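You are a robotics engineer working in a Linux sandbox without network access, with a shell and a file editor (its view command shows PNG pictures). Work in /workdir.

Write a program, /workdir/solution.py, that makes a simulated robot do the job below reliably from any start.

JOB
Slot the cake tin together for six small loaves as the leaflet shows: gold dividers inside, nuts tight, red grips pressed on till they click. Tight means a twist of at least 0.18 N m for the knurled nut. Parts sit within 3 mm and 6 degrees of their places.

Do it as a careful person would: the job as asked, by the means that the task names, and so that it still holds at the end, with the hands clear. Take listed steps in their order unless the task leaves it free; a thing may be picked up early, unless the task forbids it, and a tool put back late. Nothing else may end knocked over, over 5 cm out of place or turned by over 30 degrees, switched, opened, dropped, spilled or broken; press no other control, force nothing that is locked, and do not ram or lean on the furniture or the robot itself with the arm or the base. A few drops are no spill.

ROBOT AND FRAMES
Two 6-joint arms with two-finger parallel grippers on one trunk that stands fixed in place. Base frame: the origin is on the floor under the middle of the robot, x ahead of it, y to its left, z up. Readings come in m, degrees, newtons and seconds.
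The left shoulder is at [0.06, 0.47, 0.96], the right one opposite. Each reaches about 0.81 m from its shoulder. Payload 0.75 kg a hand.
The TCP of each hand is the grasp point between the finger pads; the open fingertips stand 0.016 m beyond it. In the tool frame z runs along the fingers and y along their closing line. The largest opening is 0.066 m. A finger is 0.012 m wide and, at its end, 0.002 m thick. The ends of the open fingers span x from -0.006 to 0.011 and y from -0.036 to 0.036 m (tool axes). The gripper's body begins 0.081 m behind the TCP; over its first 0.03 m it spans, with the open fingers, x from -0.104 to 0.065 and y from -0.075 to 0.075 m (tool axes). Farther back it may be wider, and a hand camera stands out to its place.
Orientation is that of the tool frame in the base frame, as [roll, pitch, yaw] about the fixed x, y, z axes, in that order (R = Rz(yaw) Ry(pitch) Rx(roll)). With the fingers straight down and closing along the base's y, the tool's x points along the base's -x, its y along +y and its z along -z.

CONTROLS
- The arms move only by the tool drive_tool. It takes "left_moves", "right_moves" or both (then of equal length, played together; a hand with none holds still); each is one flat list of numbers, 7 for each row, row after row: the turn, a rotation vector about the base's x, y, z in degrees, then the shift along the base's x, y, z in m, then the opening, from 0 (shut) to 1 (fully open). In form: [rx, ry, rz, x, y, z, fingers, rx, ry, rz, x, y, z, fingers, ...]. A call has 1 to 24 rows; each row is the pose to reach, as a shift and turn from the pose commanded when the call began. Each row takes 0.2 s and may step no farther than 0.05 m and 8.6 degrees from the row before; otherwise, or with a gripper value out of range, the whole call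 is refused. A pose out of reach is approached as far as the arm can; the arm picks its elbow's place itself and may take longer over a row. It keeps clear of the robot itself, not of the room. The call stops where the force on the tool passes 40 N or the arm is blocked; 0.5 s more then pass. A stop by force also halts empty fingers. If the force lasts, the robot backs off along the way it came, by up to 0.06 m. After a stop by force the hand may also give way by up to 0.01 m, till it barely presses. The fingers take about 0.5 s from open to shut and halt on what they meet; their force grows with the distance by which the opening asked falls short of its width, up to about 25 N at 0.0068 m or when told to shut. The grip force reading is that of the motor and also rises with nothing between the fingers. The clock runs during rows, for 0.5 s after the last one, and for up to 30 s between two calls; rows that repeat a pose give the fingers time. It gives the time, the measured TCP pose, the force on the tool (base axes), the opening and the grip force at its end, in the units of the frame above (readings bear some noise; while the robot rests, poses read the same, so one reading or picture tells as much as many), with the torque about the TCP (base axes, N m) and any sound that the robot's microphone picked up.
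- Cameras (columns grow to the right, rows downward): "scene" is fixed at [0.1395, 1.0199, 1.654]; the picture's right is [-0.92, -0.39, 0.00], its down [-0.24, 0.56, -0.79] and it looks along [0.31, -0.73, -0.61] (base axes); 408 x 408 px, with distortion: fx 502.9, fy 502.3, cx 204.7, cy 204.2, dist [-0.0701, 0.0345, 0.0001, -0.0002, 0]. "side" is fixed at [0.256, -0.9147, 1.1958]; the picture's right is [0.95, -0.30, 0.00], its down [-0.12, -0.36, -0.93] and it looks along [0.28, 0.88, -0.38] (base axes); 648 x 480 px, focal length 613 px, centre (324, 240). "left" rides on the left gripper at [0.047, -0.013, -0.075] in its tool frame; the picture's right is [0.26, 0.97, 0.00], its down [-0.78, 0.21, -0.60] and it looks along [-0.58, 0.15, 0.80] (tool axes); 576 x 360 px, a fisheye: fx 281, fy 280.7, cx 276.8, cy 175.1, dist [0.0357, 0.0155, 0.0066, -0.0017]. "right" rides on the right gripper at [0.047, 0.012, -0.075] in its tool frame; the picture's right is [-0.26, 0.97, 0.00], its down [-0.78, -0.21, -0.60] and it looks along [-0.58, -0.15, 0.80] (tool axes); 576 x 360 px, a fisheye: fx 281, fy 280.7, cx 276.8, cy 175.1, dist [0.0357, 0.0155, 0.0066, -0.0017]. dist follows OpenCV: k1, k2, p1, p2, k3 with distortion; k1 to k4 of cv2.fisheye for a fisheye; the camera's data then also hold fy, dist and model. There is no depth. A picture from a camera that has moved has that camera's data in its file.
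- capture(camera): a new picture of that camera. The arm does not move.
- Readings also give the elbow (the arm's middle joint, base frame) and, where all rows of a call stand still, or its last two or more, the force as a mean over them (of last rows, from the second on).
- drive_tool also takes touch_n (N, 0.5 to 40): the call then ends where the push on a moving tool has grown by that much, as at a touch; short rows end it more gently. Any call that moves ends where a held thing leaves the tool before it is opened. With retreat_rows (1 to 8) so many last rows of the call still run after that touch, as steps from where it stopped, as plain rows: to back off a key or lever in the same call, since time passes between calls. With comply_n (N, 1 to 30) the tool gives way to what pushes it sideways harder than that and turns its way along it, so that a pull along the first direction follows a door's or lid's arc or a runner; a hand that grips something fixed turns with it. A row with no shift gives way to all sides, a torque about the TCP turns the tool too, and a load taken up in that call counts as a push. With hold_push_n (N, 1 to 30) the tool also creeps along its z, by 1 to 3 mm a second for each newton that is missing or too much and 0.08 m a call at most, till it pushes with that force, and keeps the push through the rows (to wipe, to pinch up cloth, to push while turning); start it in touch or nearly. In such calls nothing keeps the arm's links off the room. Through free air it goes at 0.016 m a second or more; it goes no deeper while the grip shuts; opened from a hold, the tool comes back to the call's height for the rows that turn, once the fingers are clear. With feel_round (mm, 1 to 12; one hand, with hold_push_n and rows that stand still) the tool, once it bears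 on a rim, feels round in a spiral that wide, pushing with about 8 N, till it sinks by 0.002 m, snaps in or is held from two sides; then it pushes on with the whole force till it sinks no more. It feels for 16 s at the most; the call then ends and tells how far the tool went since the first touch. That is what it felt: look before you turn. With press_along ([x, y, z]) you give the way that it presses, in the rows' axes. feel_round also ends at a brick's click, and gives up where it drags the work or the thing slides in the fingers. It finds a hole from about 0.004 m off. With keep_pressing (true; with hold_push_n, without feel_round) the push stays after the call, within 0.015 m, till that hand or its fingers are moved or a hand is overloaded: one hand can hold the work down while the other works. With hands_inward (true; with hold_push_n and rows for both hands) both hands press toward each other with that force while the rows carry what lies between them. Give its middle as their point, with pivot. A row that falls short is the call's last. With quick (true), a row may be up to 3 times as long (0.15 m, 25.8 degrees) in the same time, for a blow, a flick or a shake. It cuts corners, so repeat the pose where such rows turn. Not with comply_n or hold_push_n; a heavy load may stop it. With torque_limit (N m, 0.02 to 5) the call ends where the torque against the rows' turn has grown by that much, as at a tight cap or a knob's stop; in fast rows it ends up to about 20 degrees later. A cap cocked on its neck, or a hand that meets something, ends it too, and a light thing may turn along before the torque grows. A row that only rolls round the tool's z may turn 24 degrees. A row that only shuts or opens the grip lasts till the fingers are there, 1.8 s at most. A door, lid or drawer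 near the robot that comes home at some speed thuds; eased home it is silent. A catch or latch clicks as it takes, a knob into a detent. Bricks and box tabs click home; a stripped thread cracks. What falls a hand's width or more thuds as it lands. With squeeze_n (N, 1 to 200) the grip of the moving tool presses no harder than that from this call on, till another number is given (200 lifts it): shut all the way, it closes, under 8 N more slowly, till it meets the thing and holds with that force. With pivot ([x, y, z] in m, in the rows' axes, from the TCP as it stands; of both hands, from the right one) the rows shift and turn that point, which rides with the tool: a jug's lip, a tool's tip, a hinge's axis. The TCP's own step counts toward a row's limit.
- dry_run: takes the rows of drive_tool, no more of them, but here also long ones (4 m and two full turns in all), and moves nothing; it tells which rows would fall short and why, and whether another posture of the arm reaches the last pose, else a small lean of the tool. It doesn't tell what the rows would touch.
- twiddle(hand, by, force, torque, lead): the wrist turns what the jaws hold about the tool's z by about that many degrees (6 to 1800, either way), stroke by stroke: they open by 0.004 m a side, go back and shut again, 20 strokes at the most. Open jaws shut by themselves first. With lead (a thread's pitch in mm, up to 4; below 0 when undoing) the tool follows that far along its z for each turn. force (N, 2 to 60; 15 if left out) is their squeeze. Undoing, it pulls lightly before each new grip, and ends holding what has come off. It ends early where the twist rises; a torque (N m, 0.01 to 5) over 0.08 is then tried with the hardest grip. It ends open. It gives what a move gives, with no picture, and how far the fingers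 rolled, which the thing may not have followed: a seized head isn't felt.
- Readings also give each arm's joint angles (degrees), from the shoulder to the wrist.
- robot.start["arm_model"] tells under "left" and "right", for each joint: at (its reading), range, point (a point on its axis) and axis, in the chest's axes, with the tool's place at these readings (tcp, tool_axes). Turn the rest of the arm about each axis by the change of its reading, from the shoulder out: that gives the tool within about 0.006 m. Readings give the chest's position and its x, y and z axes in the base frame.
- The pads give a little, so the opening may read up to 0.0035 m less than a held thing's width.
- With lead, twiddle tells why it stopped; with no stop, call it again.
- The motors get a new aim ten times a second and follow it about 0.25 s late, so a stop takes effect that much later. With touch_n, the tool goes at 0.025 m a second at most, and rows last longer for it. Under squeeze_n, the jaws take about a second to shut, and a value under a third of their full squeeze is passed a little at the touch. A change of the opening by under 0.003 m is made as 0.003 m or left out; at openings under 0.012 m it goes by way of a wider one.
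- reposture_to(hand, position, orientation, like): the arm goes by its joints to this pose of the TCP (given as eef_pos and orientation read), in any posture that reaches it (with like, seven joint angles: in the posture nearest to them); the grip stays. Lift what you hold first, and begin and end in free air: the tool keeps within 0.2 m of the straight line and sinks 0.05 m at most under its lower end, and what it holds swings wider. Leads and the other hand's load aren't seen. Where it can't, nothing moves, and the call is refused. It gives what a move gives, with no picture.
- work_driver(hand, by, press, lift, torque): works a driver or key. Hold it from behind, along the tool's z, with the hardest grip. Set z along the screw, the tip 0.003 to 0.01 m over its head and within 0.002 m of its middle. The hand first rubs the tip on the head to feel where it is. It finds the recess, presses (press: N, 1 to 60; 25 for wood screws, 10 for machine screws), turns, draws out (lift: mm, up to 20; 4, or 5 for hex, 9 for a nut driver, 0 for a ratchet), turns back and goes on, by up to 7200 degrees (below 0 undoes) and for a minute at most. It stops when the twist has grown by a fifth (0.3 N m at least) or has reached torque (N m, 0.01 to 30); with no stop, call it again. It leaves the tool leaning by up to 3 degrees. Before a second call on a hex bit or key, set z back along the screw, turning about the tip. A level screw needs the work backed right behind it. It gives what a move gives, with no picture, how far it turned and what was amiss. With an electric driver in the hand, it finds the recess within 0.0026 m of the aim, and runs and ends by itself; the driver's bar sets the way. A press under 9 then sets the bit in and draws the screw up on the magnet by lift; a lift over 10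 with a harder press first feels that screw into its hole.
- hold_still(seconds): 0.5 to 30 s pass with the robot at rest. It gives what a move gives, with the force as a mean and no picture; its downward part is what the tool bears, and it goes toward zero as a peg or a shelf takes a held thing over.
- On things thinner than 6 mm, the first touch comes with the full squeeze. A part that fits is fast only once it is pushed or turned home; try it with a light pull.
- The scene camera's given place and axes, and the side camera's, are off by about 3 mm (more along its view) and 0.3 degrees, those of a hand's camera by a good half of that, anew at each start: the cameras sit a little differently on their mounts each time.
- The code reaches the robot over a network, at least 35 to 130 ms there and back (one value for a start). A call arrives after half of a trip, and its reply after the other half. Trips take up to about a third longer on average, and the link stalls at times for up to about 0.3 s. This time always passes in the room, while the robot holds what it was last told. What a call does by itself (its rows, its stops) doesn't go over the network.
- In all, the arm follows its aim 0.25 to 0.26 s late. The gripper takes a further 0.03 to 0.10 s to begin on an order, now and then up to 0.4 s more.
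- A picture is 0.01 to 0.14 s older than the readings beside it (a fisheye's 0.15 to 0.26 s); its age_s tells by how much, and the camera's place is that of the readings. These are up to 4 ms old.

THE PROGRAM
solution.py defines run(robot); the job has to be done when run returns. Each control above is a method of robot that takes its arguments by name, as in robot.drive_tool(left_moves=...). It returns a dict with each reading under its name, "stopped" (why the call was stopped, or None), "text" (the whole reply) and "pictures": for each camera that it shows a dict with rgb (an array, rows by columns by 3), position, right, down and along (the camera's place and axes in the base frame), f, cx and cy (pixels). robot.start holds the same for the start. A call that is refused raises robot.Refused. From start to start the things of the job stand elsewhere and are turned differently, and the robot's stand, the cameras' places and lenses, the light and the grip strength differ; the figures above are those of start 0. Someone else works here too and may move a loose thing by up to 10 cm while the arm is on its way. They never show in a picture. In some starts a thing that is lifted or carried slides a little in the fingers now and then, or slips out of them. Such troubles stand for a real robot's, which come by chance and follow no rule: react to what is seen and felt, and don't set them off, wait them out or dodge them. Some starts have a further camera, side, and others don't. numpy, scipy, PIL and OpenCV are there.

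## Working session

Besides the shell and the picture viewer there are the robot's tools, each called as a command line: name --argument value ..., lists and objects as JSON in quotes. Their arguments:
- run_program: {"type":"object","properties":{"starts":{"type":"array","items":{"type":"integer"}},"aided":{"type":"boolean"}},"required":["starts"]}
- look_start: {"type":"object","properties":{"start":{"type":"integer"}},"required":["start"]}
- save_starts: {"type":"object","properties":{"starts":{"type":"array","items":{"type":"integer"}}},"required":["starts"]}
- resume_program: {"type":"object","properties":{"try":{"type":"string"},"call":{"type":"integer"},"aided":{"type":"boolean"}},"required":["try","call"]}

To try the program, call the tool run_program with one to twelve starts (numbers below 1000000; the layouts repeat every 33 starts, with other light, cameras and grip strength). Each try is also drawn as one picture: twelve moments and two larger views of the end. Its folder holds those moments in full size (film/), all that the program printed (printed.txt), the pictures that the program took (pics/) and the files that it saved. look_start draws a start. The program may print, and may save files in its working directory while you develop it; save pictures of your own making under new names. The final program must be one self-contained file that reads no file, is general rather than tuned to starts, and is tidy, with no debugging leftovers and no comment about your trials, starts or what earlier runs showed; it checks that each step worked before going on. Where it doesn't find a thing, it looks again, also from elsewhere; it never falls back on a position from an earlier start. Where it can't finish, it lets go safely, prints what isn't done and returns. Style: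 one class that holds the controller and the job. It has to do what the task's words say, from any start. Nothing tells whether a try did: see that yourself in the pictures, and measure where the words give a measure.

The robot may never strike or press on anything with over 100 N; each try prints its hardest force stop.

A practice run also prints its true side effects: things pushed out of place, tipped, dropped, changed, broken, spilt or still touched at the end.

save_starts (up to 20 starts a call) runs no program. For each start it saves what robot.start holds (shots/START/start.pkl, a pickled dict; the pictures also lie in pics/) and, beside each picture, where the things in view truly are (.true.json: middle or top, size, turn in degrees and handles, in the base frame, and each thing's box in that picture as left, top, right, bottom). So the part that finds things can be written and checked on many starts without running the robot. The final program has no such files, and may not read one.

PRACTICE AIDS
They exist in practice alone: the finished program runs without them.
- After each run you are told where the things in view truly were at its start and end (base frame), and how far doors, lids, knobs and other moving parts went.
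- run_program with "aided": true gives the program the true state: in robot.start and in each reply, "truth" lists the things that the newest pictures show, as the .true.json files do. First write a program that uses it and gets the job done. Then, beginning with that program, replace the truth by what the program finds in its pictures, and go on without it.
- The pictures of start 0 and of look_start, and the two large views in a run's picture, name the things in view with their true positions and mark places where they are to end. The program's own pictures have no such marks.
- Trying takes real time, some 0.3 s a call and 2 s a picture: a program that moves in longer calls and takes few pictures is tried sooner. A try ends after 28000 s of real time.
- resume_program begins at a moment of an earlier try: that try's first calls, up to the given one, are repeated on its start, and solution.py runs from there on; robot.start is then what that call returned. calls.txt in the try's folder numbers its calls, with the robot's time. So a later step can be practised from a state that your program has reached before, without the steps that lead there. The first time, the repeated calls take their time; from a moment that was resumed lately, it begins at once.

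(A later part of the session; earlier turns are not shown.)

```bash
cd /workdir && cat p4_h_job.py p5_run.py devwrap.py s6.py
```

```text
    # ---- mishaps

    def shows(self, part):
        """Looks at a part from up to two sides. True if it is where it is believed to be."""
        place = apply(world(part), part.shape.points.mean(0))
        arm = min((arm for arm in self.arms if arm.held is None), key=lambda arm: length(place - arm.shoulder))
        arm.opening = OPEN
        for swing in (0.5, -0.5):
            tool = self.viewpoint(arm, place, 0.2, bearing(arm, place) + swing, 55, self.other(arm).hand.local)
            self.fly([(arm, tool)], CARRY_HEIGHT)
            count, share = self.evidence(self.look(arm), part)
            if count > 8 and share > 0.45:
                return True
        return False

    def find_fallen(self, part):
        """Sees whether a part has dropped into a place of its own. A nut or a grip that hasn't is searched for later."""
        last = world(part)
        if part.name == "wall":
            rests = [(part.stand, part.home), (self.plate, part.seat), (self.plate, shifted(part.seat, SLOT_DEEP * Z))]
            for part.parent, part.local in sorted(rests, key=lambda rest: length((rest[0].local @ rest[1] - last)[:2, 3])):
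                self.loosen(part, spread((8, 0.6, 2), (2, 1.5, 0.3)), anew=True)
                if self.shows(part):
                    return
            raise RuntimeError("a wall has fallen over")
        self.loose = without(self.loose, part)
        for place in self.corners + self.sides:
            if place.part is None and place.name == part.name and apart(self.plate.local @ place.seat, last)[0] < 0.03:
                self.install(part, place)
            if place.part is part and not self.shows(part):
                place.part, self.bodies, self.nodes = None, without(self.bodies, part), without(self.nodes, part)

    def free_hands(self):
        """Takes the load off the hands, opens those that carry nothing, and lifts them clear."""
        for arm in filter(self.has_lost, self.arms):
            hang(arm.held, None)
            self.fallen.append(arm.held)
            arm.held = None
        self.relax(*self.arms)
        for arm in self.arms:
            if arm.held is None:
                self.let_go(arm.opening or min(OPEN, arm.gap + 0.016), arm, height=np.clip(0.97 - arm.hand.local[2, 3], 0, 0.06))
            else:
                self.rise(max(0, CARRY_HEIGHT - arm.hand.local[2, 3]) if arm.held.name == "wall" else 0.025, arm, step=0.012)

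    def put_back(self, arm):
        """Sets a held wall back into its stand, or a nut or a grip on to the board."""
        part = arm.held
        if part.name == "wall":
            tool = part.stand.local @ part.home @ inverse(world(part)) @ arm.hand.local
            self.fly([(arm, shifted(tool, 0.03 * Z))], CARRY_HEIGHT)
            self.go([(arm, shifted(tool, 0.025 * Z))], MM)
            self.lower(arm, tool)
            hang(part, part.stand)
            self.let_go(WALL_OPENING, arm, height=0.06)
        else:
            puts = self.puts(part, arm.gap + 0.016, range(0, 33, 8))
            held = inverse(arm.hand.local) @ world(part)
            put = min(puts, key=lambda put: put.cost + angle_between((put.tool @ held)[:3, 2], Z) / (10 * DEG))
            self.set_down(arm, put.tool, put.opening)

    def recover(self):
        """Gets the hands free, and sees where things are now."""
        self.free_hands()
        if self.front is None:
            return
        for node in (self.plate, self.small, self.large):
            self.loosen(node, planar(3, 1))
        if self.left.held is not None and self.left.held.name != "wall":
            self.put_back(self.left)
        arm, place = self.left if self.left.held is None else self.right, self.plate.local[:3, 3]
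        arm.opening = OPEN
        self.fly([(arm, self.viewpoint(arm, place, 0.3, avoid=self.other(arm).hand.local))], CARRY_HEIGHT)
        self.confirm(self.plate, arm)
        while self.fallen:
            self.find_fallen(self.fallen[0])
            self.fallen.pop(0)

    def persist(self, step):
        """Does a step, and takes it up again after a mishap. False if it can't be done."""
        for attempt in range(10):
            try:
                if attempt:
                    self.recover()
                step()
                return True
            except Exception as trouble:
                print("Trouble:", trouble)
        return False

    # ---- the steps of the leaflet

    def prepare(self):
        work = self.work_pose()
        self.make_room(work)
        self.turn_tin(work)
        self.park(self.right)

    def side_walls(self):
        if self.small.walls[-1].parent is self.small and (slide := self.stand_slide(self.plate.local)).any():
            self.slide_stand(self.left, self.small, self.small.walls[0], slide)
        self.place_walls(self.left, self.small, False, LONG_ROWS[::2])

    def middle_divider(self):
        wall = next(wall for wall in self.small.walls if wall.gold)
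        back = (self.small.home - self.small.local)[:3, 3]
        if wall.parent is self.small and length(back) > STAND_LEEWAY:
            self.slide_stand(self.left, self.small, wall, back - 0.034 * unit(back))
        self.place_walls(self.left, self.small, True, LONG_ROWS[1:2])
        self.park(self.left)

    def end_walls(self):
        self.place_walls(self.right, self.large, False, CROSS_ROWS[::3])

    def cross_dividers(self):
        self.place_walls(self.right, self.large, True, CROSS_ROWS[1:3])
        self.centre_walls()

    def fit_all(self, places, strain, fit_on):
        """Puts a nut on each stud or a grip on each side wall, beginning with any that is half done."""
        while bare := sorted((place for place in places if not place.done), key=lambda place: place.part is None):
            fit_on(self.present(bare, strain))

    def nuts(self):
        self.fit_all(self.corners, self.stud_strain, self.fit_nut_on)

    def grips(self):
        self.fit_all(self.sides, self.grip_strain, self.fit_grip_on)

    def stands_back(self):
        for arm, stand in zip(self.arms, (self.small, self.large)):
            self.park(self.other(arm))
            self.return_stand(arm, stand)

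    def withdraw(self):
        for arm in self.arms:
            if arm.held is not None:
                self.put_back(arm)
        self.park(*self.arms)

    def steps(self):
        return [self.survey, self.prepare, self.side_walls, self.middle_divider, self.end_walls, self.cross_dividers,
                self.nuts, self.grips, self.stands_back]

    def do_job(self):
        self.take_weight(self.arms)
        steps = self.steps()
        while steps and self.persist(steps[0]):
            steps.pop(0)
        if steps:
            print("Not done:", ", ".join(step.__name__.replace("_", " ") for step in steps))
            self.fallen = []
            self.persist(self.free_hands)
        self.persist(self.withdraw)


def run(robot):
    TinFitter(robot).do_job()


# ---- dev only
import pickle, glob, os
np.set_printoptions(precision=1, suppress=True, linewidth=200)
_print=print; _log=open('log.txt','w')
def print(*a): _print(*a,file=_log,flush=True)
def shout(*a): print(*a); _print(*a)
class Proxy:
    def __init__(self, robot): self.r=robot; self.start=robot.start; self.n=0; self.truth=robot.start.get('truth') or []; self.clock=robot.start.get('clock',0); self.last=None; self.log=[]; self.Refused=robot.Refused
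    def __getattr__(self, name):
        def call(**k):
            r=getattr(self.r,name)(**k); self.n+=1; self.last=name
            if r.get('truth') and name=='capture': self.truth=r['truth']
            self.clock=r.get('clock',self.clock)
            if name!='capture': self.reply=r
            if r.get('stopped') and 'torque grew' not in r['stopped']: print('   [stop] %.0fs'%self.clock, r['stopped'][11:75])
            if r.get('heard'): print('   [sound] %.0fs #%d'%(self.clock,self.n),r['heard'])
            return r
        return call
TRUE={'floor plate':('tin floor plate',),'small stand':('small wall stand',),'large stand':('large wall stand',),'wall':('side wall','end wall','middle divider','cross divider'),'nut':('knurled nut',),'grip':('tin grip',)}
class Dev(TinFitter):
    def err(self,node):
        F=world(node); c=apply(F,(0,0,{'wall':0.035,'floor plate':0.042,'small stand':0.014,'large stand':0.014}.get(node.name,0)))
        T=[t for t in self.robot.truth if t['name'] in TRUE[node.name]]
        if not T: return '?'
        t=min(T,key=lambda t:length(t['centre']-c)); per=np.pi/2 if node.name=='floor plate' else np.pi
        return '%s y%.1f t%d'%((c-t['centre'])/MM,wrap(yaw_of(F)-t['yaw']*DEG,per)/DEG,t['tilt'])
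    def look(self,*arms):
        r=TinFitter.look(self,*arms)
        if VERBOSE>1 or r.total<0.5: print('   look %d %s %.2f n%d strain %.1f'%(self.robot.n,''.join(a.side[0] for a in arms),r.total,r.count.sum(),r.strain),' '.join('%d'%(100*s) if c>8 else '-' for s,c in zip(r.share,r.count)))
        if KEEP: self.robot.log.append(dict(n=self.robot.n,views=[(v.shot,world(v.node),v.free>0.5,v.solids) for v in r.views],bodies=[(world(b),b.name,b.shape) for b in self.bodies],truth=self.robot.truth))
        return r
    def calibrate(self,arm,view):
        b=arm.errors[:6]/DEG; TinFitter.calibrate(self,arm,view); self.say('calibrate',arm.side,b,arm.errors[:6]/DEG)
    def say(self,*a): print('%4.0fs #%d'%(self.robot.clock,self.robot.n),*a)
    def press(self,arm,clicks):
        z=arm.hand.local[2,3]; n=self.robot.n; ok=TinFitter.press(self,arm,clicks); self.say(' press',ok,'steps',self.robot.n-n-1,'sank %.1f'%((z-arm.hand.local[2,3])/MM),'lean %.0f'%(angle_between(arm.hand.local[:3,2],-Z)/DEG)); return ok
    def lower(self,arm,goal,stage=12*MM):
        left=TinFitter.lower(self,arm,goal,stage)
        if VERBOSE and arm.held is not None and arm.held.name!='wall': self.say('  lower left %.1f'%(left/MM),(arm.hand.local-goal)[:2,3]/MM,'Fz',self.robot.reply[arm.side+'_ft_force'][2])
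        return left
    def screw(self,nut,angle,fast=False,**k):
        z=nut.local[2,3]; r=TinFitter.screw(self,nut,angle,fast,**k); A=self.left
        self.tw=getattr(self,'tw',[])+['%.1f'%((z-NUT_SEAT)/MM) if fast else '%d:%d/%d%s'%(A.joints[5]/DEG,15.5/DEG*(A.aim-A.bias-A.joints)[5],100*r['left_wrist_torque'][2],'S'*bool(r['stopped']))]; return r
    def tighten(self,nut):
        t=TinFitter.tighten(self,nut); A=self.left
        if VERBOSE: self.say('  ',*self.tw,'| z %.1f twist %.2f'%((nut.local[2,3]-NUT_SEAT)/MM,t),'walk',(apply(A.hand.local,A.ahead*X)-A.axis)/MM,'gap %.1f'%(A.gap/MM))
        self.tw=[]; return t
    def see_held(self,arm,*w):
        TinFitter.see_held(self,arm,*w)
        if VERBOSE>1 or VERBOSE and arm.held.name=='grip': self.say(' held',self.err(arm.held),'| plate',self.err(self.plate),'| pad',(step_of(arm.pad.local)-np.r_[PAD,0,0,0])/spread(1,1))
    def lower_wall(self,arm,wall):
        n=self.robot.n; left=TinFitter.lower_wall(self,arm,wall); self.low='lowered left %.1f in %d calls'%(left/MM,self.robot.n-n); return left
    def seat_error(self,wall):
        e=TinFitter.seat_error(self,wall); self.say(getattr(self,'low',''),'seat err %.1f'%(e/MM),step_of(inverse(wall.seat)@wall.local)/spread(1,1),'t'+self.err(wall).split('t')[-1]); return e
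    def walls_offset(self):
        o=TinFitter.walls_offset(self); self.say(' offset %.1f'%(o/MM),self.grid()); return o
    def persist(self,step):
        def logged():
            try: step()
            except Exception as e: self.tb(e); raise
        return TinFitter.persist(self,logged)
    def tb(self,e):
        import traceback; self.mishaps=getattr(self,'mishaps',[])+['%d:%s'%(self.robot.clock,str(e)[:34])]
        self.say('!!',type(e).__name__,'/'.join('%s:%d'%(f.name,f.lineno) for f in traceback.extract_tb(e.__traceback__)[1:]))
        if len(self.mishaps)>MOST: raise KeyboardInterrupt
    def recover(self):
        try: TinFitter.recover(self)
        except Exception as e: self.tb(e); raise
        self.say('recovered',self.err(self.plate)); self.checkpoint(self.index)
    def shows(self,part):
        ok=TinFitter.shows(self,part); self.say(' shows',part.name,ok,self.err(part)); return ok
    def carry(self,arm,goal):
        self.carried=1; TinFitter.carry(self,arm,goal)
    def fly(self,goals,height=CLEAR_HEIGHT):
        if getattr(self,'carried',0) and VERBOSE>1: self.say(' carry at %.3f'%height)
        self.carried=0; TinFitter.fly(self,goals,height)
    def fit_grip_on(self,c):
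        TinFitter.fit_grip_on(self,c); self.say('grip',self.grid()); self.checkpoint(self.index)
    def verdict(self):
        T={}
        for cam in ['scene','left','right']: self.robot.capture(camera=cam); T.update({(t['name'],*np.round(t['centre'],3)):t for t in self.robot.truth})
        T=list(T.values()); P=[t for t in T if 'plate' in t['name']][0]; out=[]
        W=[(0,r,-0.0032) for r in LONG_ROWS]+[(r,0,-0.0032) for r in CROSS_ROWS]
        for name,seats in (('wall',W),('nut',[c.seat[:3,3]-0.042*Z for c in self.corners]),('grip',[c.seat[:3,3]-0.042*Z for c in self.sides])):
            L=(np.array([t['centre'] for t in T if t['name'] in TRUE[name]]+[[9,9,9]])-P['centre'])@self.plate.local[:3,:3]
            out.append(name+' '+' '.join('%.1f'%min(99,length(L-s).min()/MM) for s in np.array(seats)))
        out.append('tilt %d'%max(t['tilt'] for t in T if t['name'] in TRUE['wall']+TRUE['grip']))
        out+=['%s %.0f'%(s.name[0],apart(s.local,s.home)[0]/MM) for s in (self.small,self.large)]
        return ' | '.join(out)
    def close_on(self,goals,width,squeeze=200):
        ok=TinFitter.close_on(self,goals,width,squeeze)
        if VERBOSE>1 or not ok: self.say(' close',ok,[(a.side[0],'%.1f'%(a.gap/MM),(a.hand.local-g)[:3,3]/MM) for a,g in goals])
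        return ok
    def drag(self,arm,stand,shift,o):
        b=stand.local; g=arm.gap; TinFitter.drag(self,arm,stand,shift,o); self.say('slid',stand.name,shift/MM,'got',(stand.local-b)[:2,3]/MM,'%.1f'%(wrap(yaw_of(stand.local)-yaw_of(b))/DEG),self.err(stand),'gap %.1f'%(g/MM))
    def return_stand(self,arm,stand):
        TinFitter.return_stand(self,arm,stand); self.say('stand',(stand.local-stand.home)[:2,3]/MM,self.err(stand))
    def look_again(self,part,tool):
        n=self.robot.n; p=TinFitter.look_again(self,part,tool)
        if p is None or self.robot.n-n>3: self.say('  look_again',part.name,world(part)[:3,3]/MM,'lean %.0f'%(np.arcsin(-tool[2,0])/DEG),'calls',self.robot.n-n,p and self.err(p),'| old',self.err(part))
        return p
    def turn_tin(self,goal,*a):
        TinFitter.turn_tin(self,goal,*a); self.say('turned',goal[:2,3]/MM,'%.0f'%(yaw_of(goal)/DEG),'off',(self.plate.local-goal)[:2,3]/MM,'%.1f'%(wrap(yaw_of(self.plate.local)-yaw_of(goal))/DEG),self.err(self.plate),self.nut_angles())
    def move_part(self,part):
        self.say('move',part.name,world(part)[:3,3]/MM,self.err(part)); ok=TinFitter.move_part(self,part); self.say(' moved',ok,[(world(p)[:3,3]/MM,self.err(p)) for p in self.loose[-1:]]); return ok
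    def nut_angles(self):
        T=self.robot.truth; P=[t for t in T if 'plate' in t['name']]; out=[]
        for c in self.corners:
            N=[t for t in T if 'nut' in t['name'] and c.part and length(t['centre']-world(c.part)[:3,3])<0.015]
            out.append('%d@%d'%((N[0]['yaw']-P[0]['yaw'])%360,1000*N[0]['centre'][2]) if N and P else '-')
        return out
    def fit_nut_on(self,c):
        TinFitter.fit_nut_on(self,c); self.say('nut',c.done,self.nut_angles(),self.err(self.plate),self.grid()); self.checkpoint(self.index)
    def grid(self):
        T=self.robot.truth; P=[t for t in T if 'plate' in t['name']]; W=[t for t in T if t['name'] in TRUE['wall'] and length(t['centre']-self.plate.local[:3,3])<0.13]
        if not P or not W: return '?'
        L=(np.array([t['centre'] for t in W])-P[0]['centre'])@self.plate.local[:3,:3]; seats=np.array([(0,r,-0.0032) for r in LONG_ROWS]+[(r,0,-0.0032) for r in CROSS_ROWS])
        D=np.array([l-seats[length(seats-l).argmin()] for l in L])/MM
        return 'grid %s max %.1f'%(D.mean(0),length(D).max())
    def checkpoint(self,index):
        if self.robot.last!='drive_tool': self.send({'left':[self.left.aim]},True)
        state={k:v for k,v in self.__dict__.items() if k!='robot'}
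        pickle.dump((index,state,self.robot.n),open('ck_%.2f.pkl'%self.robot.clock,'wb'))
        print('== checkpoint %d call %d t=%.0f'%(index,self.robot.n,self.robot.clock))
def run(robot):
    proxy=Proxy(robot); index=0
    if robot.start.get('clock',0)<1: job=Dev(proxy)
    else:
        f=max(glob.glob('/workdir/runs/*/ck_%.2f.pkl'%robot.start['clock']),key=os.path.getmtime)
        index,state,proxy.n=pickle.load(open(f,'rb')); job=Dev.__new__(Dev); job.__dict__.update(state); job.robot=proxy; job.readings=robot.start; job.mishaps=[]
        for n in job.bodies+job.loose: n.shape=next(k for k in (PLATE,LONG_WALL,CROSS_WALL,SMALL_STAND,LARGE_STAND,NUT,TAKEN_NUT,GRIP) if k.lines.shape==n.shape.lines.shape and k.boxes.shape==n.shape.boxes.shape)
    try: script(job,index)
    except BaseException as e:
        pickle.dump((index,{k:v for k,v in job.__dict__.items() if k!='robot'},proxy.n),open('ck_9999.pkl','wb'))
        import traceback; shout('CRASH %.0fs'%proxy.clock,repr(e)[:150],'/'.join('%s:%d'%(f.name,f.lineno) for f in traceback.extract_tb(e.__traceback__)[1:]))
    finally:
        if KEEP: pickle.dump(proxy.log,open('log.pkl','wb'))
        print('end calls',proxy.n,'t',proxy.clock)
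VERBOSE=True; KEEP=False; MOST=5
def script(j,index):
    j.take_weight(j.arms)
    for j.index,step in enumerate(j.steps()):
        if j.index>=index:
            if not j.persist(step): shout('NOT DONE',step.__name__); break
            j.checkpoint(j.index+1)
    j.persist(j.withdraw); shout('END',j.verdict(),getattr(j,'mishaps',''))
```

```bash
cd /workdir && cat p3_parts.py p3_q_loose.py
```

```text
# --------------------------------------------------------------- the parts

TABLE = 0.74
PLATE_HALF, PLATE_THICK, WALL_FOOT = 0.12, 2.5 * MM, 3.8 * MM
STUD_AT, STUD_TOP, STUD_RADIUS = (0.099, 0.099), 0.084, 3 * MM
PEG_AT, PEG_HIGH = 0.108, 18 * MM
WALL_HALF, WALL_HIGH = 0.114, 0.07
LONG_ROWS, CROSS_ROWS = (-0.09, 0.0, 0.09), (-0.09, -0.03, 0.03, 0.09)
SLOT_HALF, SLOT_DEEP, SLOT_MOUTH = 1.5 * MM, 0.035, 3 * MM
BOARD_THICK, CLIP_LONG = 8 * MM, 16 * MM
NUT_SEAT = 0.0813
SWEEP = 0.177  # room that the plate needs to turn


def wall_shape(slots, upward):
    """A wall along x, standing on its origin."""
    half, gap = MM * Y, SLOT_HALF + SLOT_MOUTH
    cut, whole, out = (WALL_HIGH, 0, Z) if upward else (0, WALL_HIGH, -Z)
    root = cut - out[2] * SLOT_DEEP
    lines = [line((-WALL_HALF + MM, 0, whole), (WALL_HALF - MM, 0, whole), half, -out, 0.5 if upward else 1)]
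    lines += [line((end * WALL_HALF, 0, MM), (end * WALL_HALF, 0, WALL_HIGH - MM), half, end * X) for end in (-1, 1)]
    for slot in slots:
        lines.append(line((slot, 0, root + out[2] * MM), (slot, 0, cut - out[2] * 4 * MM), half, strip=SLOT_HALF * X))
    boxes = [((-WALL_HALF, -MM, min(root, whole)), (WALL_HALF, MM, max(root, whole)))]
    ends = [-WALL_HALF - SLOT_HALF, *slots, WALL_HALF + SLOT_HALF]
    for a, b in zip(ends, ends[1:]):
        lines.append(line((a + gap, 0, cut), (b - gap, 0, cut), half, out, 1 if upward else 0.5))
        boxes.append(((a + SLOT_HALF, -MM, min(root, cut)), (b - SLOT_HALF, MM, max(root, cut))))
    return make_shape(lines, boxes)


def wall_seat(row, crossing):
    """The place of a wall on the plate."""
    return flat(row, 0, WALL_FOOT, 90 * DEG) if crossing else flat(0, row, WALL_FOOT)


def plate_shape():
    """The floor plate, on the table under its origin; the side walls run along x."""
    slab = (-PLATE_HALF, -PLATE_HALF, 0), (PLATE_HALF, PLATE_HALF, PLATE_THICK)
    lines, boxes = sheet_rim(*slab, 2, warmth=1), [slab]
    for x in (-PEG_AT, PEG_AT):
        for y in LONG_ROWS:
            for side in (-3.5 * MM, 3.5 * MM):
                peg = (x - 4 * MM, y + side - 2 * MM, PLATE_THICK), (x + 4 * MM, y + side + 2 * MM, PEG_HIGH)
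                boxes.append(peg)
    rods = [(i * STUD_AT[0], j * STUD_AT[1], 4 * MM, STUD_TOP - MM, STUD_RADIUS, 1.0) for i in (-1, 1) for j in (-1, 1)]
    return make_shape(lines, boxes, rods)


def stand_shape(half, rows, clip_at):
    """A stand, on the table under its origin, with clips for walls that run along x."""
    board = (-half[0], -half[1], 0), (half[0], half[1], BOARD_THICK)
    lines, boxes = sheet_rim(*board, 2, trust=0.7), [board]
    for y in rows:
        for x in (-clip_at, clip_at):
            boxes.append(((x - CLIP_LONG / 2, y - 5 * MM, BOARD_THICK), (x + CLIP_LONG / 2, y + 5 * MM, 0.028)))
    return make_shape(lines, boxes)


LONG_WALL, CROSS_WALL = wall_shape(CROSS_ROWS, True), wall_shape(LONG_ROWS, False)
PLATE = plate_shape()
SMALL_ROWS, LARGE_ROWS = (0.02, 0.075, 0.13), (-0.09, -0.03, 0.03, 0.09)
SMALL_STAND, LARGE_STAND = stand_shape((0.135, 0.16), SMALL_ROWS, 0.06), stand_shape((0.16, 0.135), LARGE_ROWS, 0.05)


def off_board(frame, shape, place):
    """How far a place lies outside the outline of a stand's board or the plate, and the way out in its axes."""
    local = apply(inverse(frame), place)[:2]
    beyond = np.abs(local) - shape.boxes[0, 1, :2]
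    return length(beyond) if beyond.min() > 0 else beyond.max(), np.sign(local) * (beyond == beyond.max())


def seen_colours(views, points, solids):
    """The logarithms of the colours that each view shows at some points; not a number where it can't see them."""
    colours = []
    for view in views:
        camera = world(view.node)
        pixels = project(view.shot, apply(inverse(camera), points))
        seen = (in_picture(view.shot, pixels) & (pick_up(view.free, pixels[None])[0] > 0.99)
                & ~hidden(camera[:3, 3], points, solids + view.solids))
        colours.append(np.where(seen[:, None], np.log(pick_up(view.smooth, pixels[None])[0] + 10), np.nan))
    return np.array(colours)


def peg_darkness(views, frame, solids):
    """How much darker than the plate beside them the two middle pairs of pegs look, if the plate lies so."""
    found = []
    for x in (-PEG_AT, PEG_AT):
        pegs = [(x, y * MM, z * MM) for y in (-3.5, 3.5) for z in (4, 8, 12)]
        beside = [(x - np.sign(x) * 4 * MM, y * MM, PLATE_THICK) for y in (-45, -35, -25, 25, 35, 45)]
        for light in seen_colours(views, apply(frame, pegs + beside), solids).mean(2):
            if not np.isnan(light).any():
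                found.append(np.median(light[6:]) - np.sort(light[:6])[:2].mean())
    return found


def goldness(views, walls, solids):
    """For each wall, how much yellower than the others it looks."""
    face = np.array([(x * MM, 0, z * MM) for x in (-102, -75, -45, -15, 15, 45, 75, 102) for z in (45, 53, 61)])
    total = np.zeros(len(walls))
    for view in views:
        sights = np.array([unit(apply(inverse(world(wall)), world(view.node)[:3, 3]))[1] for wall in walls])
        points = np.vstack([apply(world(wall), face + np.sign(side) * MM * Y) for wall, side in zip(walls, sights)])
        colours = seen_colours([view], points, solids)[0]
        yellow = np.ma.masked_invalid(colours[:, 0] - colours[:, 2]).reshape(len(walls), -1)
        plain = (yellow.count(1) > 5) & (np.abs(sights) > 0.15)
        if plain.sum() > 1:
            yellow = np.ma.median(yellow[plain], 1)
            total[plain] += yellow - yellow.mean()
    return total


# ---------------------------------------------------------- nuts and grips

NUT_RADIUS, NUT_HALF = 13.4 * MM, 7.5 * MM
GRIP_HALF, GRIP_ROOT = MM * np.array([22, 8, 11.5]), 2.7 * MM
THREAD, NUT_HOLD, NUT_OPENING, PITCH = 6.2 * MM, 0.013, 0.043, 1 * MM
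STROKE, LIGHT_SQUEEZE, TIGHT_TWIST, WRIST_FRICTION = 163 * DEG, 10, 0.235, 0.03
SEARCH_LOW, SEARCH_HIGH = (0.2, -0.3), (0.75, 0.72)


def nut_shape(on_wood):
    """A nut around its middle, with the face that shows towards z: seen from afar on the wood, or from close by."""
    if on_wood:
        rim, hole = ring(NUT_HALF * Z, NUT_RADIUS, 0, 28), ring(NUT_HALF * Z, 2.9 * MM, 0, 10, trust=0.7)
        rim[:, 13] = 1
    else:
        face = (NUT_HALF - MM) * Z
        rim, hole = ring(face, 13.1 * MM, 0, 28, trust=0.6), ring(face, 3.25 * MM, 0, 16, trust=1.5)
    core = np.array([0.68 * NUT_RADIUS, 0.68 * NUT_RADIUS, rim[0, 2]])
    shape = make_shape([rim, hole], [(-core, core)])
    shape.points = np.vstack([rim[:, :3], rim[::2, :3] * (1, 1, -1)])
    return shape


def grip_shape():
    """A grip around its middle, along x, with its slot open towards -z."""
    x, y, z = GRIP_HALF
    lines = box_edges(-GRIP_HALF + 0.2 * MM, GRIP_HALF - 0.2 * MM, spacing=2.5 * MM)
    boxes = [((-x, -y, GRIP_ROOT), (x, y, z))]
    for side in (-1, 1):
        lines.append(line((-x, side * y, GRIP_ROOT), (x, side * y, GRIP_ROOT), np.zeros(3), trust=1.5,
                          strip=0.6 * MM * Z, spacing=2.5 * MM))
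        lines.append(line((-x, side * 2.7 * MM, -z), (x, side * 2.7 * MM, -z), np.zeros(3), spacing=2.5 * MM))
        boxes.append(np.sort([(-x, side * MM, -z), (x, side * y, GRIP_ROOT)], 0))
    return make_shape(lines, boxes)


NUT, TAKEN_NUT, GRIP = nut_shape(True), nut_shape(False), grip_shape()


def grip_seat(row):
    """The place of a grip on the plate."""
    return pose((0, row, WALL_FOOT + WALL_HIGH - GRIP_ROOT))


def spot_nuts(view, solids, low=SEARCH_LOW, high=SEARCH_HIGH):
    """Places where a view shows a dark hole in a grey disc, the likeliest first."""
    grid = table_grid(low, high, TABLE + 0.019, MM)
    pixels, seen = grid_pixels(view, grid, solids)
    logs = np.log(pick_up(view.smooth, pixels, 255) + 10)
    light, cool = cv2.GaussianBlur(logs.mean(2), (0, 0), 0.8), logs[..., 2] - logs[..., 0]
    around = np.zeros((17, 17), np.uint8)
    around[tuple(np.round(circle(7.5, 24) + 8).astype(int).T)] = 1
    hole = np.where(seen, cv2.erode(light, around) - light, 0)
    spots = np.argwhere((hole > 0.04) & (hole == cv2.dilate(hole, np.ones((11, 11), np.uint8))))
    if not len(spots):
        return []
    inner, outer = (pick_up(cool, spots[:, None, ::-1] + circle(radius)) for radius in (8, 20))
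    merit = np.sqrt(hole[tuple(spots.T)]) * (np.percentile(inner, 20, 1) - np.percentile(outer, 60, 1))
    return [pose(grid[tuple(spots[i])]) for i in np.argsort(-merit)[:8] if merit[i] > 0.004]


def redness(view):
    """How surely each pixel shows red plastic, from 0 to 1."""
    if view.red is None:
        logs = np.log(view.smooth + 8)
        red = logs[..., 0] - 2 * logs[..., 1] + logs[..., 2]
        view.red = np.clip((red - np.median(red) - 0.17) / 0.16, 0, 1) * (logs[..., 0] - logs[..., 1] > 0.3)
    return view.red


def spot_grips(view, solids, low=SEARCH_LOW, high=SEARCH_HIGH):
    """Level poses of the red patches in a view that are as large as a grip, along their length."""
    grid = table_grid(low, high, TABLE + 0.017, 2 * MM)
    pixels, seen = grid_pixels(view, grid, solids)
    count, labels = cv2.connectedComponents(((pick_up(redness(view), pixels) > 0.5) & seen).astype(np.uint8))
    found = []
    for label in np.flatnonzero(np.bincount(labels.ravel())[1:] * 4 > 300) + 1:
        points = grid[labels == label].astype(np.float32)
        middle, size, angle = cv2.minAreaRect(points[:, :2] / MM)
        if max(size) < 110:
            found.append(flat(*np.multiply(middle, MM), points[0, 2], (angle + 90 * (size[1] > size[0])) * DEG))
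    return found


def red_overlap(view, grip):
    """The pixels around a grip's outline that the picture's red agrees with, and those that it doesn't."""
    pixels = project(view.shot, apply(inverse(world(view.node)) @ grip, box_corners(-GRIP_HALF, GRIP_HALF)))
    if not in_picture(view.shot, pixels, -40).all():
        return 0.0, 0.0
    drawn = np.zeros(view.free.shape, np.uint8)
    cv2.fillConvexPoly(drawn, cv2.convexHull(np.round(pixels * 16).astype(np.int32)), 255, cv2.LINE_AA, 4)
    near = (cv2.dilate(drawn, np.ones((15, 15), np.uint8)) > 0) * view.free * (view.smooth[..., 0] > 0.4 * view.level)
    drawn, red = drawn / 255, redness(view)
    return np.sum(near * np.minimum(drawn, red)), np.sum(near * np.abs(drawn - red))


def dark_marks(view, grip):
    """How well the dark lines on a grip's faces agree with its groove and slot, from -1 to 1."""
    to_camera = inverse(world(view.node)) @ grip

    def darkness(middle, across, width):
        offsets = np.add.outer(np.linspace(-1, 1, 5) * MM, np.array([-1, 0, 1]) * width).ravel()
        points = middle + offsets[:, None, None] * across + np.linspace(-16, 16, 9)[:, None] * MM * X
        pixels = project(view.shot, apply(to_camera, points))
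        seen = (pick_up(view.free, pixels) > 0.99).all(0)
        if seen.sum() < 3:
            return 0.0
        light = np.log(pick_up(view.smooth, pixels).sum(2) + 20)[:, seen].mean(1).reshape(-1, 3)
        return np.clip(np.max(light[:, ::2].min(1) - light[:, 1]) / (25 * width), 0, 1)

    agreement = 0.0
    for normal in (Y, -Y, Z, -Z):
        face = normal * GRIP_HALF
        facing = np.clip(2 * unit(inverse(to_camera)[:3, 3] - face) @ normal - 0.6, 0, 1)
        if normal[1]:
            agreement += facing * (darkness(face + GRIP_ROOT * Z, Z, 2.5 * MM) - darkness(face - GRIP_ROOT * Z, Z, 2.5 * MM))
        else:
            agreement += facing * (0.5 - darkness(face, Y, 5 * MM)) * normal[2]
    return agreement


def slide_to(frame, eye, height):
    """The pose, slid along the line of sight to a height."""
    return pose(eye + (frame[:3, 3] - eye) * (height - eye[2]) / (frame[2, 3] - eye[2]), frame)


def fit_nut(views, spot, floors, edge, others):
    """The pose of a nut whose hole shows at a spot: flat on one of the floors, or leaning on an edge."""
    eye, results = world(views[-1].node)[:3, 3], []
    rests = [(floor, 0) for floor in floors] + [(TABLE, lean * DEG) for lean in (22, 38) if edge is not None]
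    for floor, lean in rests:
        face = pose(spot[:3, 3], turn((edge or 0) * Z) @ turn(lean * Y))
        face = slide_to(face, eye, floor + NUT_RADIUS * np.sin(lean) + 2 * NUT_HALF * np.cos(lean))
        node = make_node(face @ pose(-NUT_HALF * Z), None, NUT)
        doubt = spread((3, 3, 0.8), (2, 5, 0) if lean else (0.4, 0.4, 0))
        merit = fit(views, [node], [node], doubt, others, draws=400, rounds=3).total
        results.append(Record(frame=node.local, merit=merit, flat=not lean))
    return max(results, key=lambda result: result.merit + 0.05 * result.flat)


def fit_grip(views, spot, floors, edge, others):
    """The pose of a grip near a level spot, whichever way up it lies."""
    eye, results = world(views[-1].node)[:3, 3], []
    for along, yaw, quarter in product((0, 3 * MM, -3 * MM), (0, 90 * DEG), range(4)):
        if quarter == 0 and any(result.merit > 1.15 for result in results):
            break
        node = make_node(spot @ flat(along, 0, -4 * MM, yaw))
        grip = make_node(pose(axes=turn(quarter * 90 * DEG * X)), node, GRIP)
        loose = fit(views, [grip], [node], spread((3, 3, 4), (10, 6, 6)), others, draws=1200, rounds=3)
        level, low = flat(*node.local[:3, 3], yaw_of(node.local)), apply(world(grip), GRIP.points)[:, 2].min()
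        frame = slide_to(world(grip), eye, level[2, 3] + TABLE - low) if low < TABLE + 9 * MM else world(grip)
        result = Record(frame=frame, merit=loose.total - 0.01 * loose.strain ** 2, flat=False)
        for height in np.add(floors, GRIP_HALF[2 - quarter % 2]):
            if abs(height - level[2, 3]) < 9 * MM and not result.flat:
                node.local = slide_to(level, eye, height)
                lying = fit(views, [grip], [node], spread((2, 2, 0.6), (0.4, 0.4, 3)), others, draws=300)
                if lying.total > (0.6 if edge is None else 0.85) * loose.total:
                    result = Record(frame=world(grip), merit=lying.total, flat=True)
        agree, differ = np.sum([red_overlap(view, result.frame) for view in views], 0)
        result.merit += 2 * (agree / (agree + differ + 1) - 0.8)
        result.merit += 0.3 * np.mean([dark_marks(view, result.frame) for view in views])
        results.append(result)
    return max(results, key=lambda result: result.merit)


def roll_cost(arm, part, frame):
    """How badly it serves to let go of a nut or grip in this pose: nuts are wanted flat, grips on their slots.

    A grip that stays on its side should at least be turned, best with its slot to the arm's right.
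    """
    tilt = angle_between(frame[:3, 2], Z) / DEG
    if part.name == "nut":
        return np.interp(tilt, (0, 42, 50), (0, 2, 20))
    slot = np.arctan2(-frame[1, 2], -frame[0, 2]) - bearing(arm, frame[:3, 3])
    awkward = 1 + np.sin(slot) + 3 * (apart(frame, world(part))[1] < 30 * DEG)
    return np.interp(tilt, (0, 18, 30, 45, 90, 125, 145), (0, 1.5, 12, 12, 8, 10, 22)) + awkward * (tilt > 30)
```

```bash
cd /workdir && cat p1_geo.py | sed -n 1,108p; cat p3_s_arm.py
```

```text
"""Slots the cake tin together: walls, dividers, nuts and grips."""
import time
from itertools import product
from types import SimpleNamespace as Record

import cv2
import numpy as np
from scipy.linalg import block_diag
from scipy.ndimage import maximum_filter, maximum_filter1d, uniform_filter1d
from scipy.spatial import ConvexHull
from scipy.spatial.distance import cdist
from scipy.spatial.transform import Rotation

MM = 0.001
DEG = np.pi / 180
X, Y, Z = np.eye(3)


# ---------------------------------------------------------------- geometry

def turn(vector):
    """Rotation matrix of a rotation vector."""
    return cv2.Rodrigues(np.asarray(vector, float))[0]


def turn_of(matrix):
    """Rotation vector of a rotation matrix or a pose."""
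    return Rotation.from_matrix(matrix[:3, :3]).as_rotvec()


def pose(place=(0, 0, 0), axes=np.eye(3)):
    result = np.eye(4)
    result[:3, :3], result[:3, 3] = axes[:3, :3], place
    return result


def flat(x, y, z, yaw=0.0):
    return pose((x, y, z), turn(yaw * Z))


def nudge(step):
    """Pose of a small step: three shifts, then three turns."""
    return pose(step[:3], turn(step[3:]))


def step_of(frame):
    return np.r_[frame[:3, 3], turn_of(frame)]


def inverse(frame):
    return pose(-frame[:3, :3].T @ frame[:3, 3], frame[:3, :3].T)


def apply(frame, points):
    return np.asarray(points, float) @ frame[:3, :3].T + frame[:3, 3]


def shifted(frame, shift):
    return pose(frame[:3, 3] + shift, frame)


def yaw_of(frame):
    return np.arctan2(frame[1, 0], frame[0, 0])


def facing(frame, heading):
    """The frame or its half turn about z, whichever has its x nearer to the heading."""
    return frame if np.cos(yaw_of(frame) - heading) > 0 else frame @ flat(0, 0, 0, np.pi)


def wrap(angle, period=2 * np.pi):
    return (angle + period / 2) % period - period / 2


def length(vector):
    return np.linalg.norm(vector, axis=-1)


def unit(vector):
    return vector / (length(vector)[..., None] + 1e-12)


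def angle_between(a, b):
    return np.arccos(np.clip(unit(a) @ unit(b), -1, 1))


def spread(shift_mm, turn_deg):
    """Standard deviations of a step, each given once or for the three axes."""
    return np.r_[np.broadcast_to(shift_mm, 3) * MM, np.broadcast_to(turn_deg, 3) * DEG]


def circle(radius, count=12):
    angles = np.arange(count) * 2 * np.pi / count
    return radius * np.c_[np.cos(angles), np.sin(angles)]


def box_corners(low, high):
    return np.array([(x, y, z) for x in (low[0], high[0]) for y in (low[1], high[1]) for z in (low[2], high[2])])


def rpy_axes(angles):
    return Rotation.from_euler("xyz", angles, degrees=True).as_matrix()


def hand_axes(heading, lean=0.0, roll=0.0):
    """Fingers down, leaning towards the heading, then rolled about themselves."""
    return turn(heading * Z) @ turn(-lean * Y) @ np.diag([-1.0, 1, -1]) @ turn(roll * Z)


# ---------------------------------------------------------------- the arms

def arm_geometry(start, side):
    """Link lengths and joint ranges of an arm. Joints are counted as on the right arm, in radians."""
    model = start["arm_model"][side]
    shoulder, elbow, wrist = (np.array(model["point"][i]) for i in (1, 3, 5))
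    signs = np.array([-1, 1, 1, -1, 1, -1]) if side == "left" else np.ones(6)
    used = [0, 1, 3, 4, 5, 6]
    upper = elbow - shoulder
    at = np.array(model["at"])[used] * DEG
    outward = turn(signs[0] * at[0] * Z) @ X
    return Record(side=side, shoulder=shoulder + start["chest position"], upper=length(upper), fore=length(wrist - elbow),
                  span=length(model["tcp"] - wrist), crook=np.arctan2(upper @ outward, upper[2]) - at[1],
                  limits=np.sort(np.array(model["range"])[used] * DEG * signs[:, None], 1))


def forward(arm, joints):
    """The tool's pose at these joint angles, with the elbow and the wrist."""
    waist = turn(joints[0] * Z)
    elbow = arm.shoulder + arm.upper * waist @ turn((joints[1] + arm.crook) * Y) @ Z
    forearm = waist @ turn((joints[1] + joints[2]) * Y)
    wrist = elbow + arm.fore * forearm @ Z
    axes = forearm @ turn(joints[3] * Z) @ turn(joints[4] * Y) @ turn(joints[5] * Z)
    return pose(wrist + arm.span * axes @ Z, axes), elbow, wrist


def stretch(arm, tool):
    """The distance from the shoulder to the wrist, as a share of the straight arm."""
    return length(tool[:3, 3] - arm.span * tool[:3, 2] - arm.shoulder) / (arm.upper + arm.fore)


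def backward(arm, tool):
    """The joint angles of a tool pose, with the elbow up and the wrist bent down."""
    wrist = tool[:3, 3] - arm.span * tool[:3, 2] - arm.shoulder
    bend = np.arccos(np.clip((wrist @ wrist - arm.upper ** 2 - arm.fore ** 2) / (2 * arm.upper * arm.fore), -1, 1))
    waist = np.arctan2(wrist[1], wrist[0])
    lift = (np.arctan2(np.hypot(*wrist[:2]), wrist[2]) - arm.crook
            - np.arctan2(arm.fore * np.sin(bend), arm.upper + arm.fore * np.cos(bend)))
    rest = (turn(waist * Z) @ turn((lift + bend + arm.crook) * Y)).T @ tool[:3, :3]
    return np.array([waist, lift, bend + arm.crook, np.arctan2(rest[1, 2], rest[0, 2]),
                     np.arccos(np.clip(rest[2, 2], -1, 1)), np.arctan2(rest[2, 1], -rest[2, 0])])


def jacobian(arm, joints):
    """How the tool shifts and turns, in base axes, with each joint."""
    tool, elbow, wrist = forward(arm, joints)
    pitch = turn(joints[0] * Z) @ Y
    forearm = unit(wrist - elbow)
    axes = np.array([Z, pitch, pitch, forearm, turn(joints[3] * forearm) @ pitch, tool[:3, 2]])
    points = np.array([arm.shoulder, arm.shoulder, elbow, wrist, wrist, wrist])
    return np.vstack([np.cross(axes, tool[:3, 3] - points).T, axes.T])



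def gravity_torques(arm, joints):
    """A rough figure for what the arm's own weight asks of each joint."""
    tool, elbow, wrist = forward(arm, joints)
    columns = jacobian(arm, joints)
    torques = np.zeros(6)
    for mass, centre, carried_by in ((0.8, (arm.shoulder + 2 * elbow) / 3, 2), (0.75, (elbow + wrist) / 2, 3),
                                     (0.8, apply(tool, (-0.015, 0, -0.12)), 6)):
        weight = -9.81 * mass * Z
        torques[:carried_by] += (np.r_[weight, np.cross(centre - tool[:3, 3], weight)] @ columns)[:carried_by]
    return torques


SOFTNESS = DEG * np.array([0.15, 0.12, 0.2, 0.5, 0.3, 6])


def lag_model(arm, joints):
    """How far each joint sags, and half the play within which its friction holds it."""
    torques = gravity_torques(arm, joints)
    return (SOFTNESS * (1, 1, 1, 1, 1, 0) * torques,
            DEG * (np.array([0.14, 0.05, 0.35, 0.15, 0.23, 0.1]) + np.array([0, 0.105, 0, 0, 0, 0]) * np.abs(torques)))


DRIFT = spread(0.6, 0.15)
# How far an arm may be off: joint zeros, joints' flex under load, shoulder's place, tool's place, and the rest.
ARM_DOUBT = np.r_[DEG * np.array([3, 0.7, 0.9, 4, 2.5, 3.5]), DEG * np.array([0, 0.2, 0.2, 0.2, 0.2, 0]),
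                  spread((5, 4, 2.5), (0.3, 0.3, 0)), spread(0.8, 0.3), DRIFT]


def true_pose(arm, joints, errors):
    """Where the tool really is at these readings."""
    zeros, flex, base, tool, drift = errors.reshape(5, 6)
    frame = forward(arm, joints + zeros + flex * gravity_torques(arm, joints))[0]
    return pose(arm.shoulder) @ nudge(base) @ pose(-arm.shoulder) @ frame @ nudge(tool + drift)


def error_link(arm, joints, errors):
    """How the tool shifts and turns, in its own axes, with each of an arm's errors."""
    back = inverse(true_pose(arm, joints, errors))
    return np.column_stack([step_of(back @ true_pose(arm, joints, errors + change)) / 1e-5
                            for change in 1e-5 * np.eye(len(errors))])


def arm_doubt(arm):
    """The covariance of an arm's errors: together they turn the hand by degrees, but shift it by millimetres only."""
    place = (0.45, arm.shoulder[1] / 2, 0.9)
    link = error_link(arm, backward(arm, pose(place, hand_axes(bearing(arm, place)))), 0 * ARM_DOUBT)[:3]
    doubt = np.diag(ARM_DOUBT ** 2)
    return doubt - doubt @ link.T @ np.linalg.solve(link @ doubt @ link.T + (3 * MM) ** 2 * np.eye(3), link @ doubt)


def joints_for(arm, goal):
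    """The readings at which the tool really is at the goal."""
    zeros, flex, base, tool, drift = arm.errors.reshape(5, 6)
    frame = pose(arm.shoulder) @ inverse(nudge(base)) @ pose(-arm.shoulder) @ goal @ inverse(nudge(tool + drift))
    joints = backward(arm, frame) - zeros
    return joints - flex * gravity_torques(arm, joints)


EASY_REACH, FULL_REACH = 0.93, 0.972


def effort(arm, tool):
    """How awkward a pose is for an arm: 0 when easy, 1 at the limit of what it does precisely."""
    tool = shifted(tool, -arm.errors[12:15])
    joints = backward(arm, tool)
    return max(0, (stretch(arm, tool) - EASY_REACH) / (FULL_REACH - EASY_REACH), (35 - joints[4] / DEG) / 20,
               *(1.4 - np.minimum(joints - arm.limits[:, 0], arm.limits[:, 1] - joints) / (20 * DEG)))


def within_reach(arm, tool):
    """The pose, drawn in towards the shoulder as far as needed."""
    wrist = tool[:3, 3] - arm.span * tool[:3, 2] - arm.shoulder - arm.errors[12:15]
    most = np.sqrt(max((FULL_REACH * (arm.upper + arm.fore)) ** 2 - wrist[2] ** 2, 0.01))
    return shifted(tool, wrist * (1, 1, 0) * min(0, most / length(wrist[:2]) - 1))


def bearing(arm, point):
    """The heading from an arm's shoulder to a point."""
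    return np.arctan2(point[1] - arm.shoulder[1], point[0] - arm.shoulder[0])


def between(a, b, share):
    """The pose part of the way from one pose to another."""
    return pose(a[:3, 3] + share * (b[:3, 3] - a[:3, 3]), turn(share * turn_of(b @ inverse(a))) @ a[:3, :3])


def apart(a, b):
    """Distance and angle between two poses."""
    return length(a[:3, 3] - b[:3, 3]), length(turn_of(inverse(a) @ b))


HAND_BOXES = MM * np.array([[(-22, -75, -115), (22, 75, -81)], [(-104, -35, -150), (0, 35, -81)],
                            [(0, -30, -125), (65, 30, -81)], [(-35, -35, -215), (35, 35, -100)]])


def arm_solids(arm, joints, gap, tool=None):
    """Boxes that stand for an arm, with their poses."""
    read, elbow, wrist = forward(arm, joints)
    fingers = [np.sort(np.array([(-x, gap / 2, low), (x * 0.8, gap / 2 + thick, high)]) * (1, side, 1), 0)
               for x, thick, low, high in MM * np.array([(9, 7, 0, 16), (17, 14, -20, 0), (27, 25, -81, -20)])
               for side in (-1, 1)]
    solids = [(read if tool is None else tool, np.vstack([HAND_BOXES, fingers]))]
    pitch = turn(joints[0] * Z) @ Y
    for a, b, half in ((arm.shoulder - 0.13 * Z, arm.shoulder, 0.07), (arm.shoulder, elbow, 0.05), (elbow, wrist, 0.04)):
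        axes = np.column_stack([np.cross(pitch, unit(b - a)), pitch, unit(b - a)])
        solids.append((pose(a, axes), np.array([[(-half, -half, -0.03), (half, half, length(b - a) + 0.03)]])))
    return solids
```

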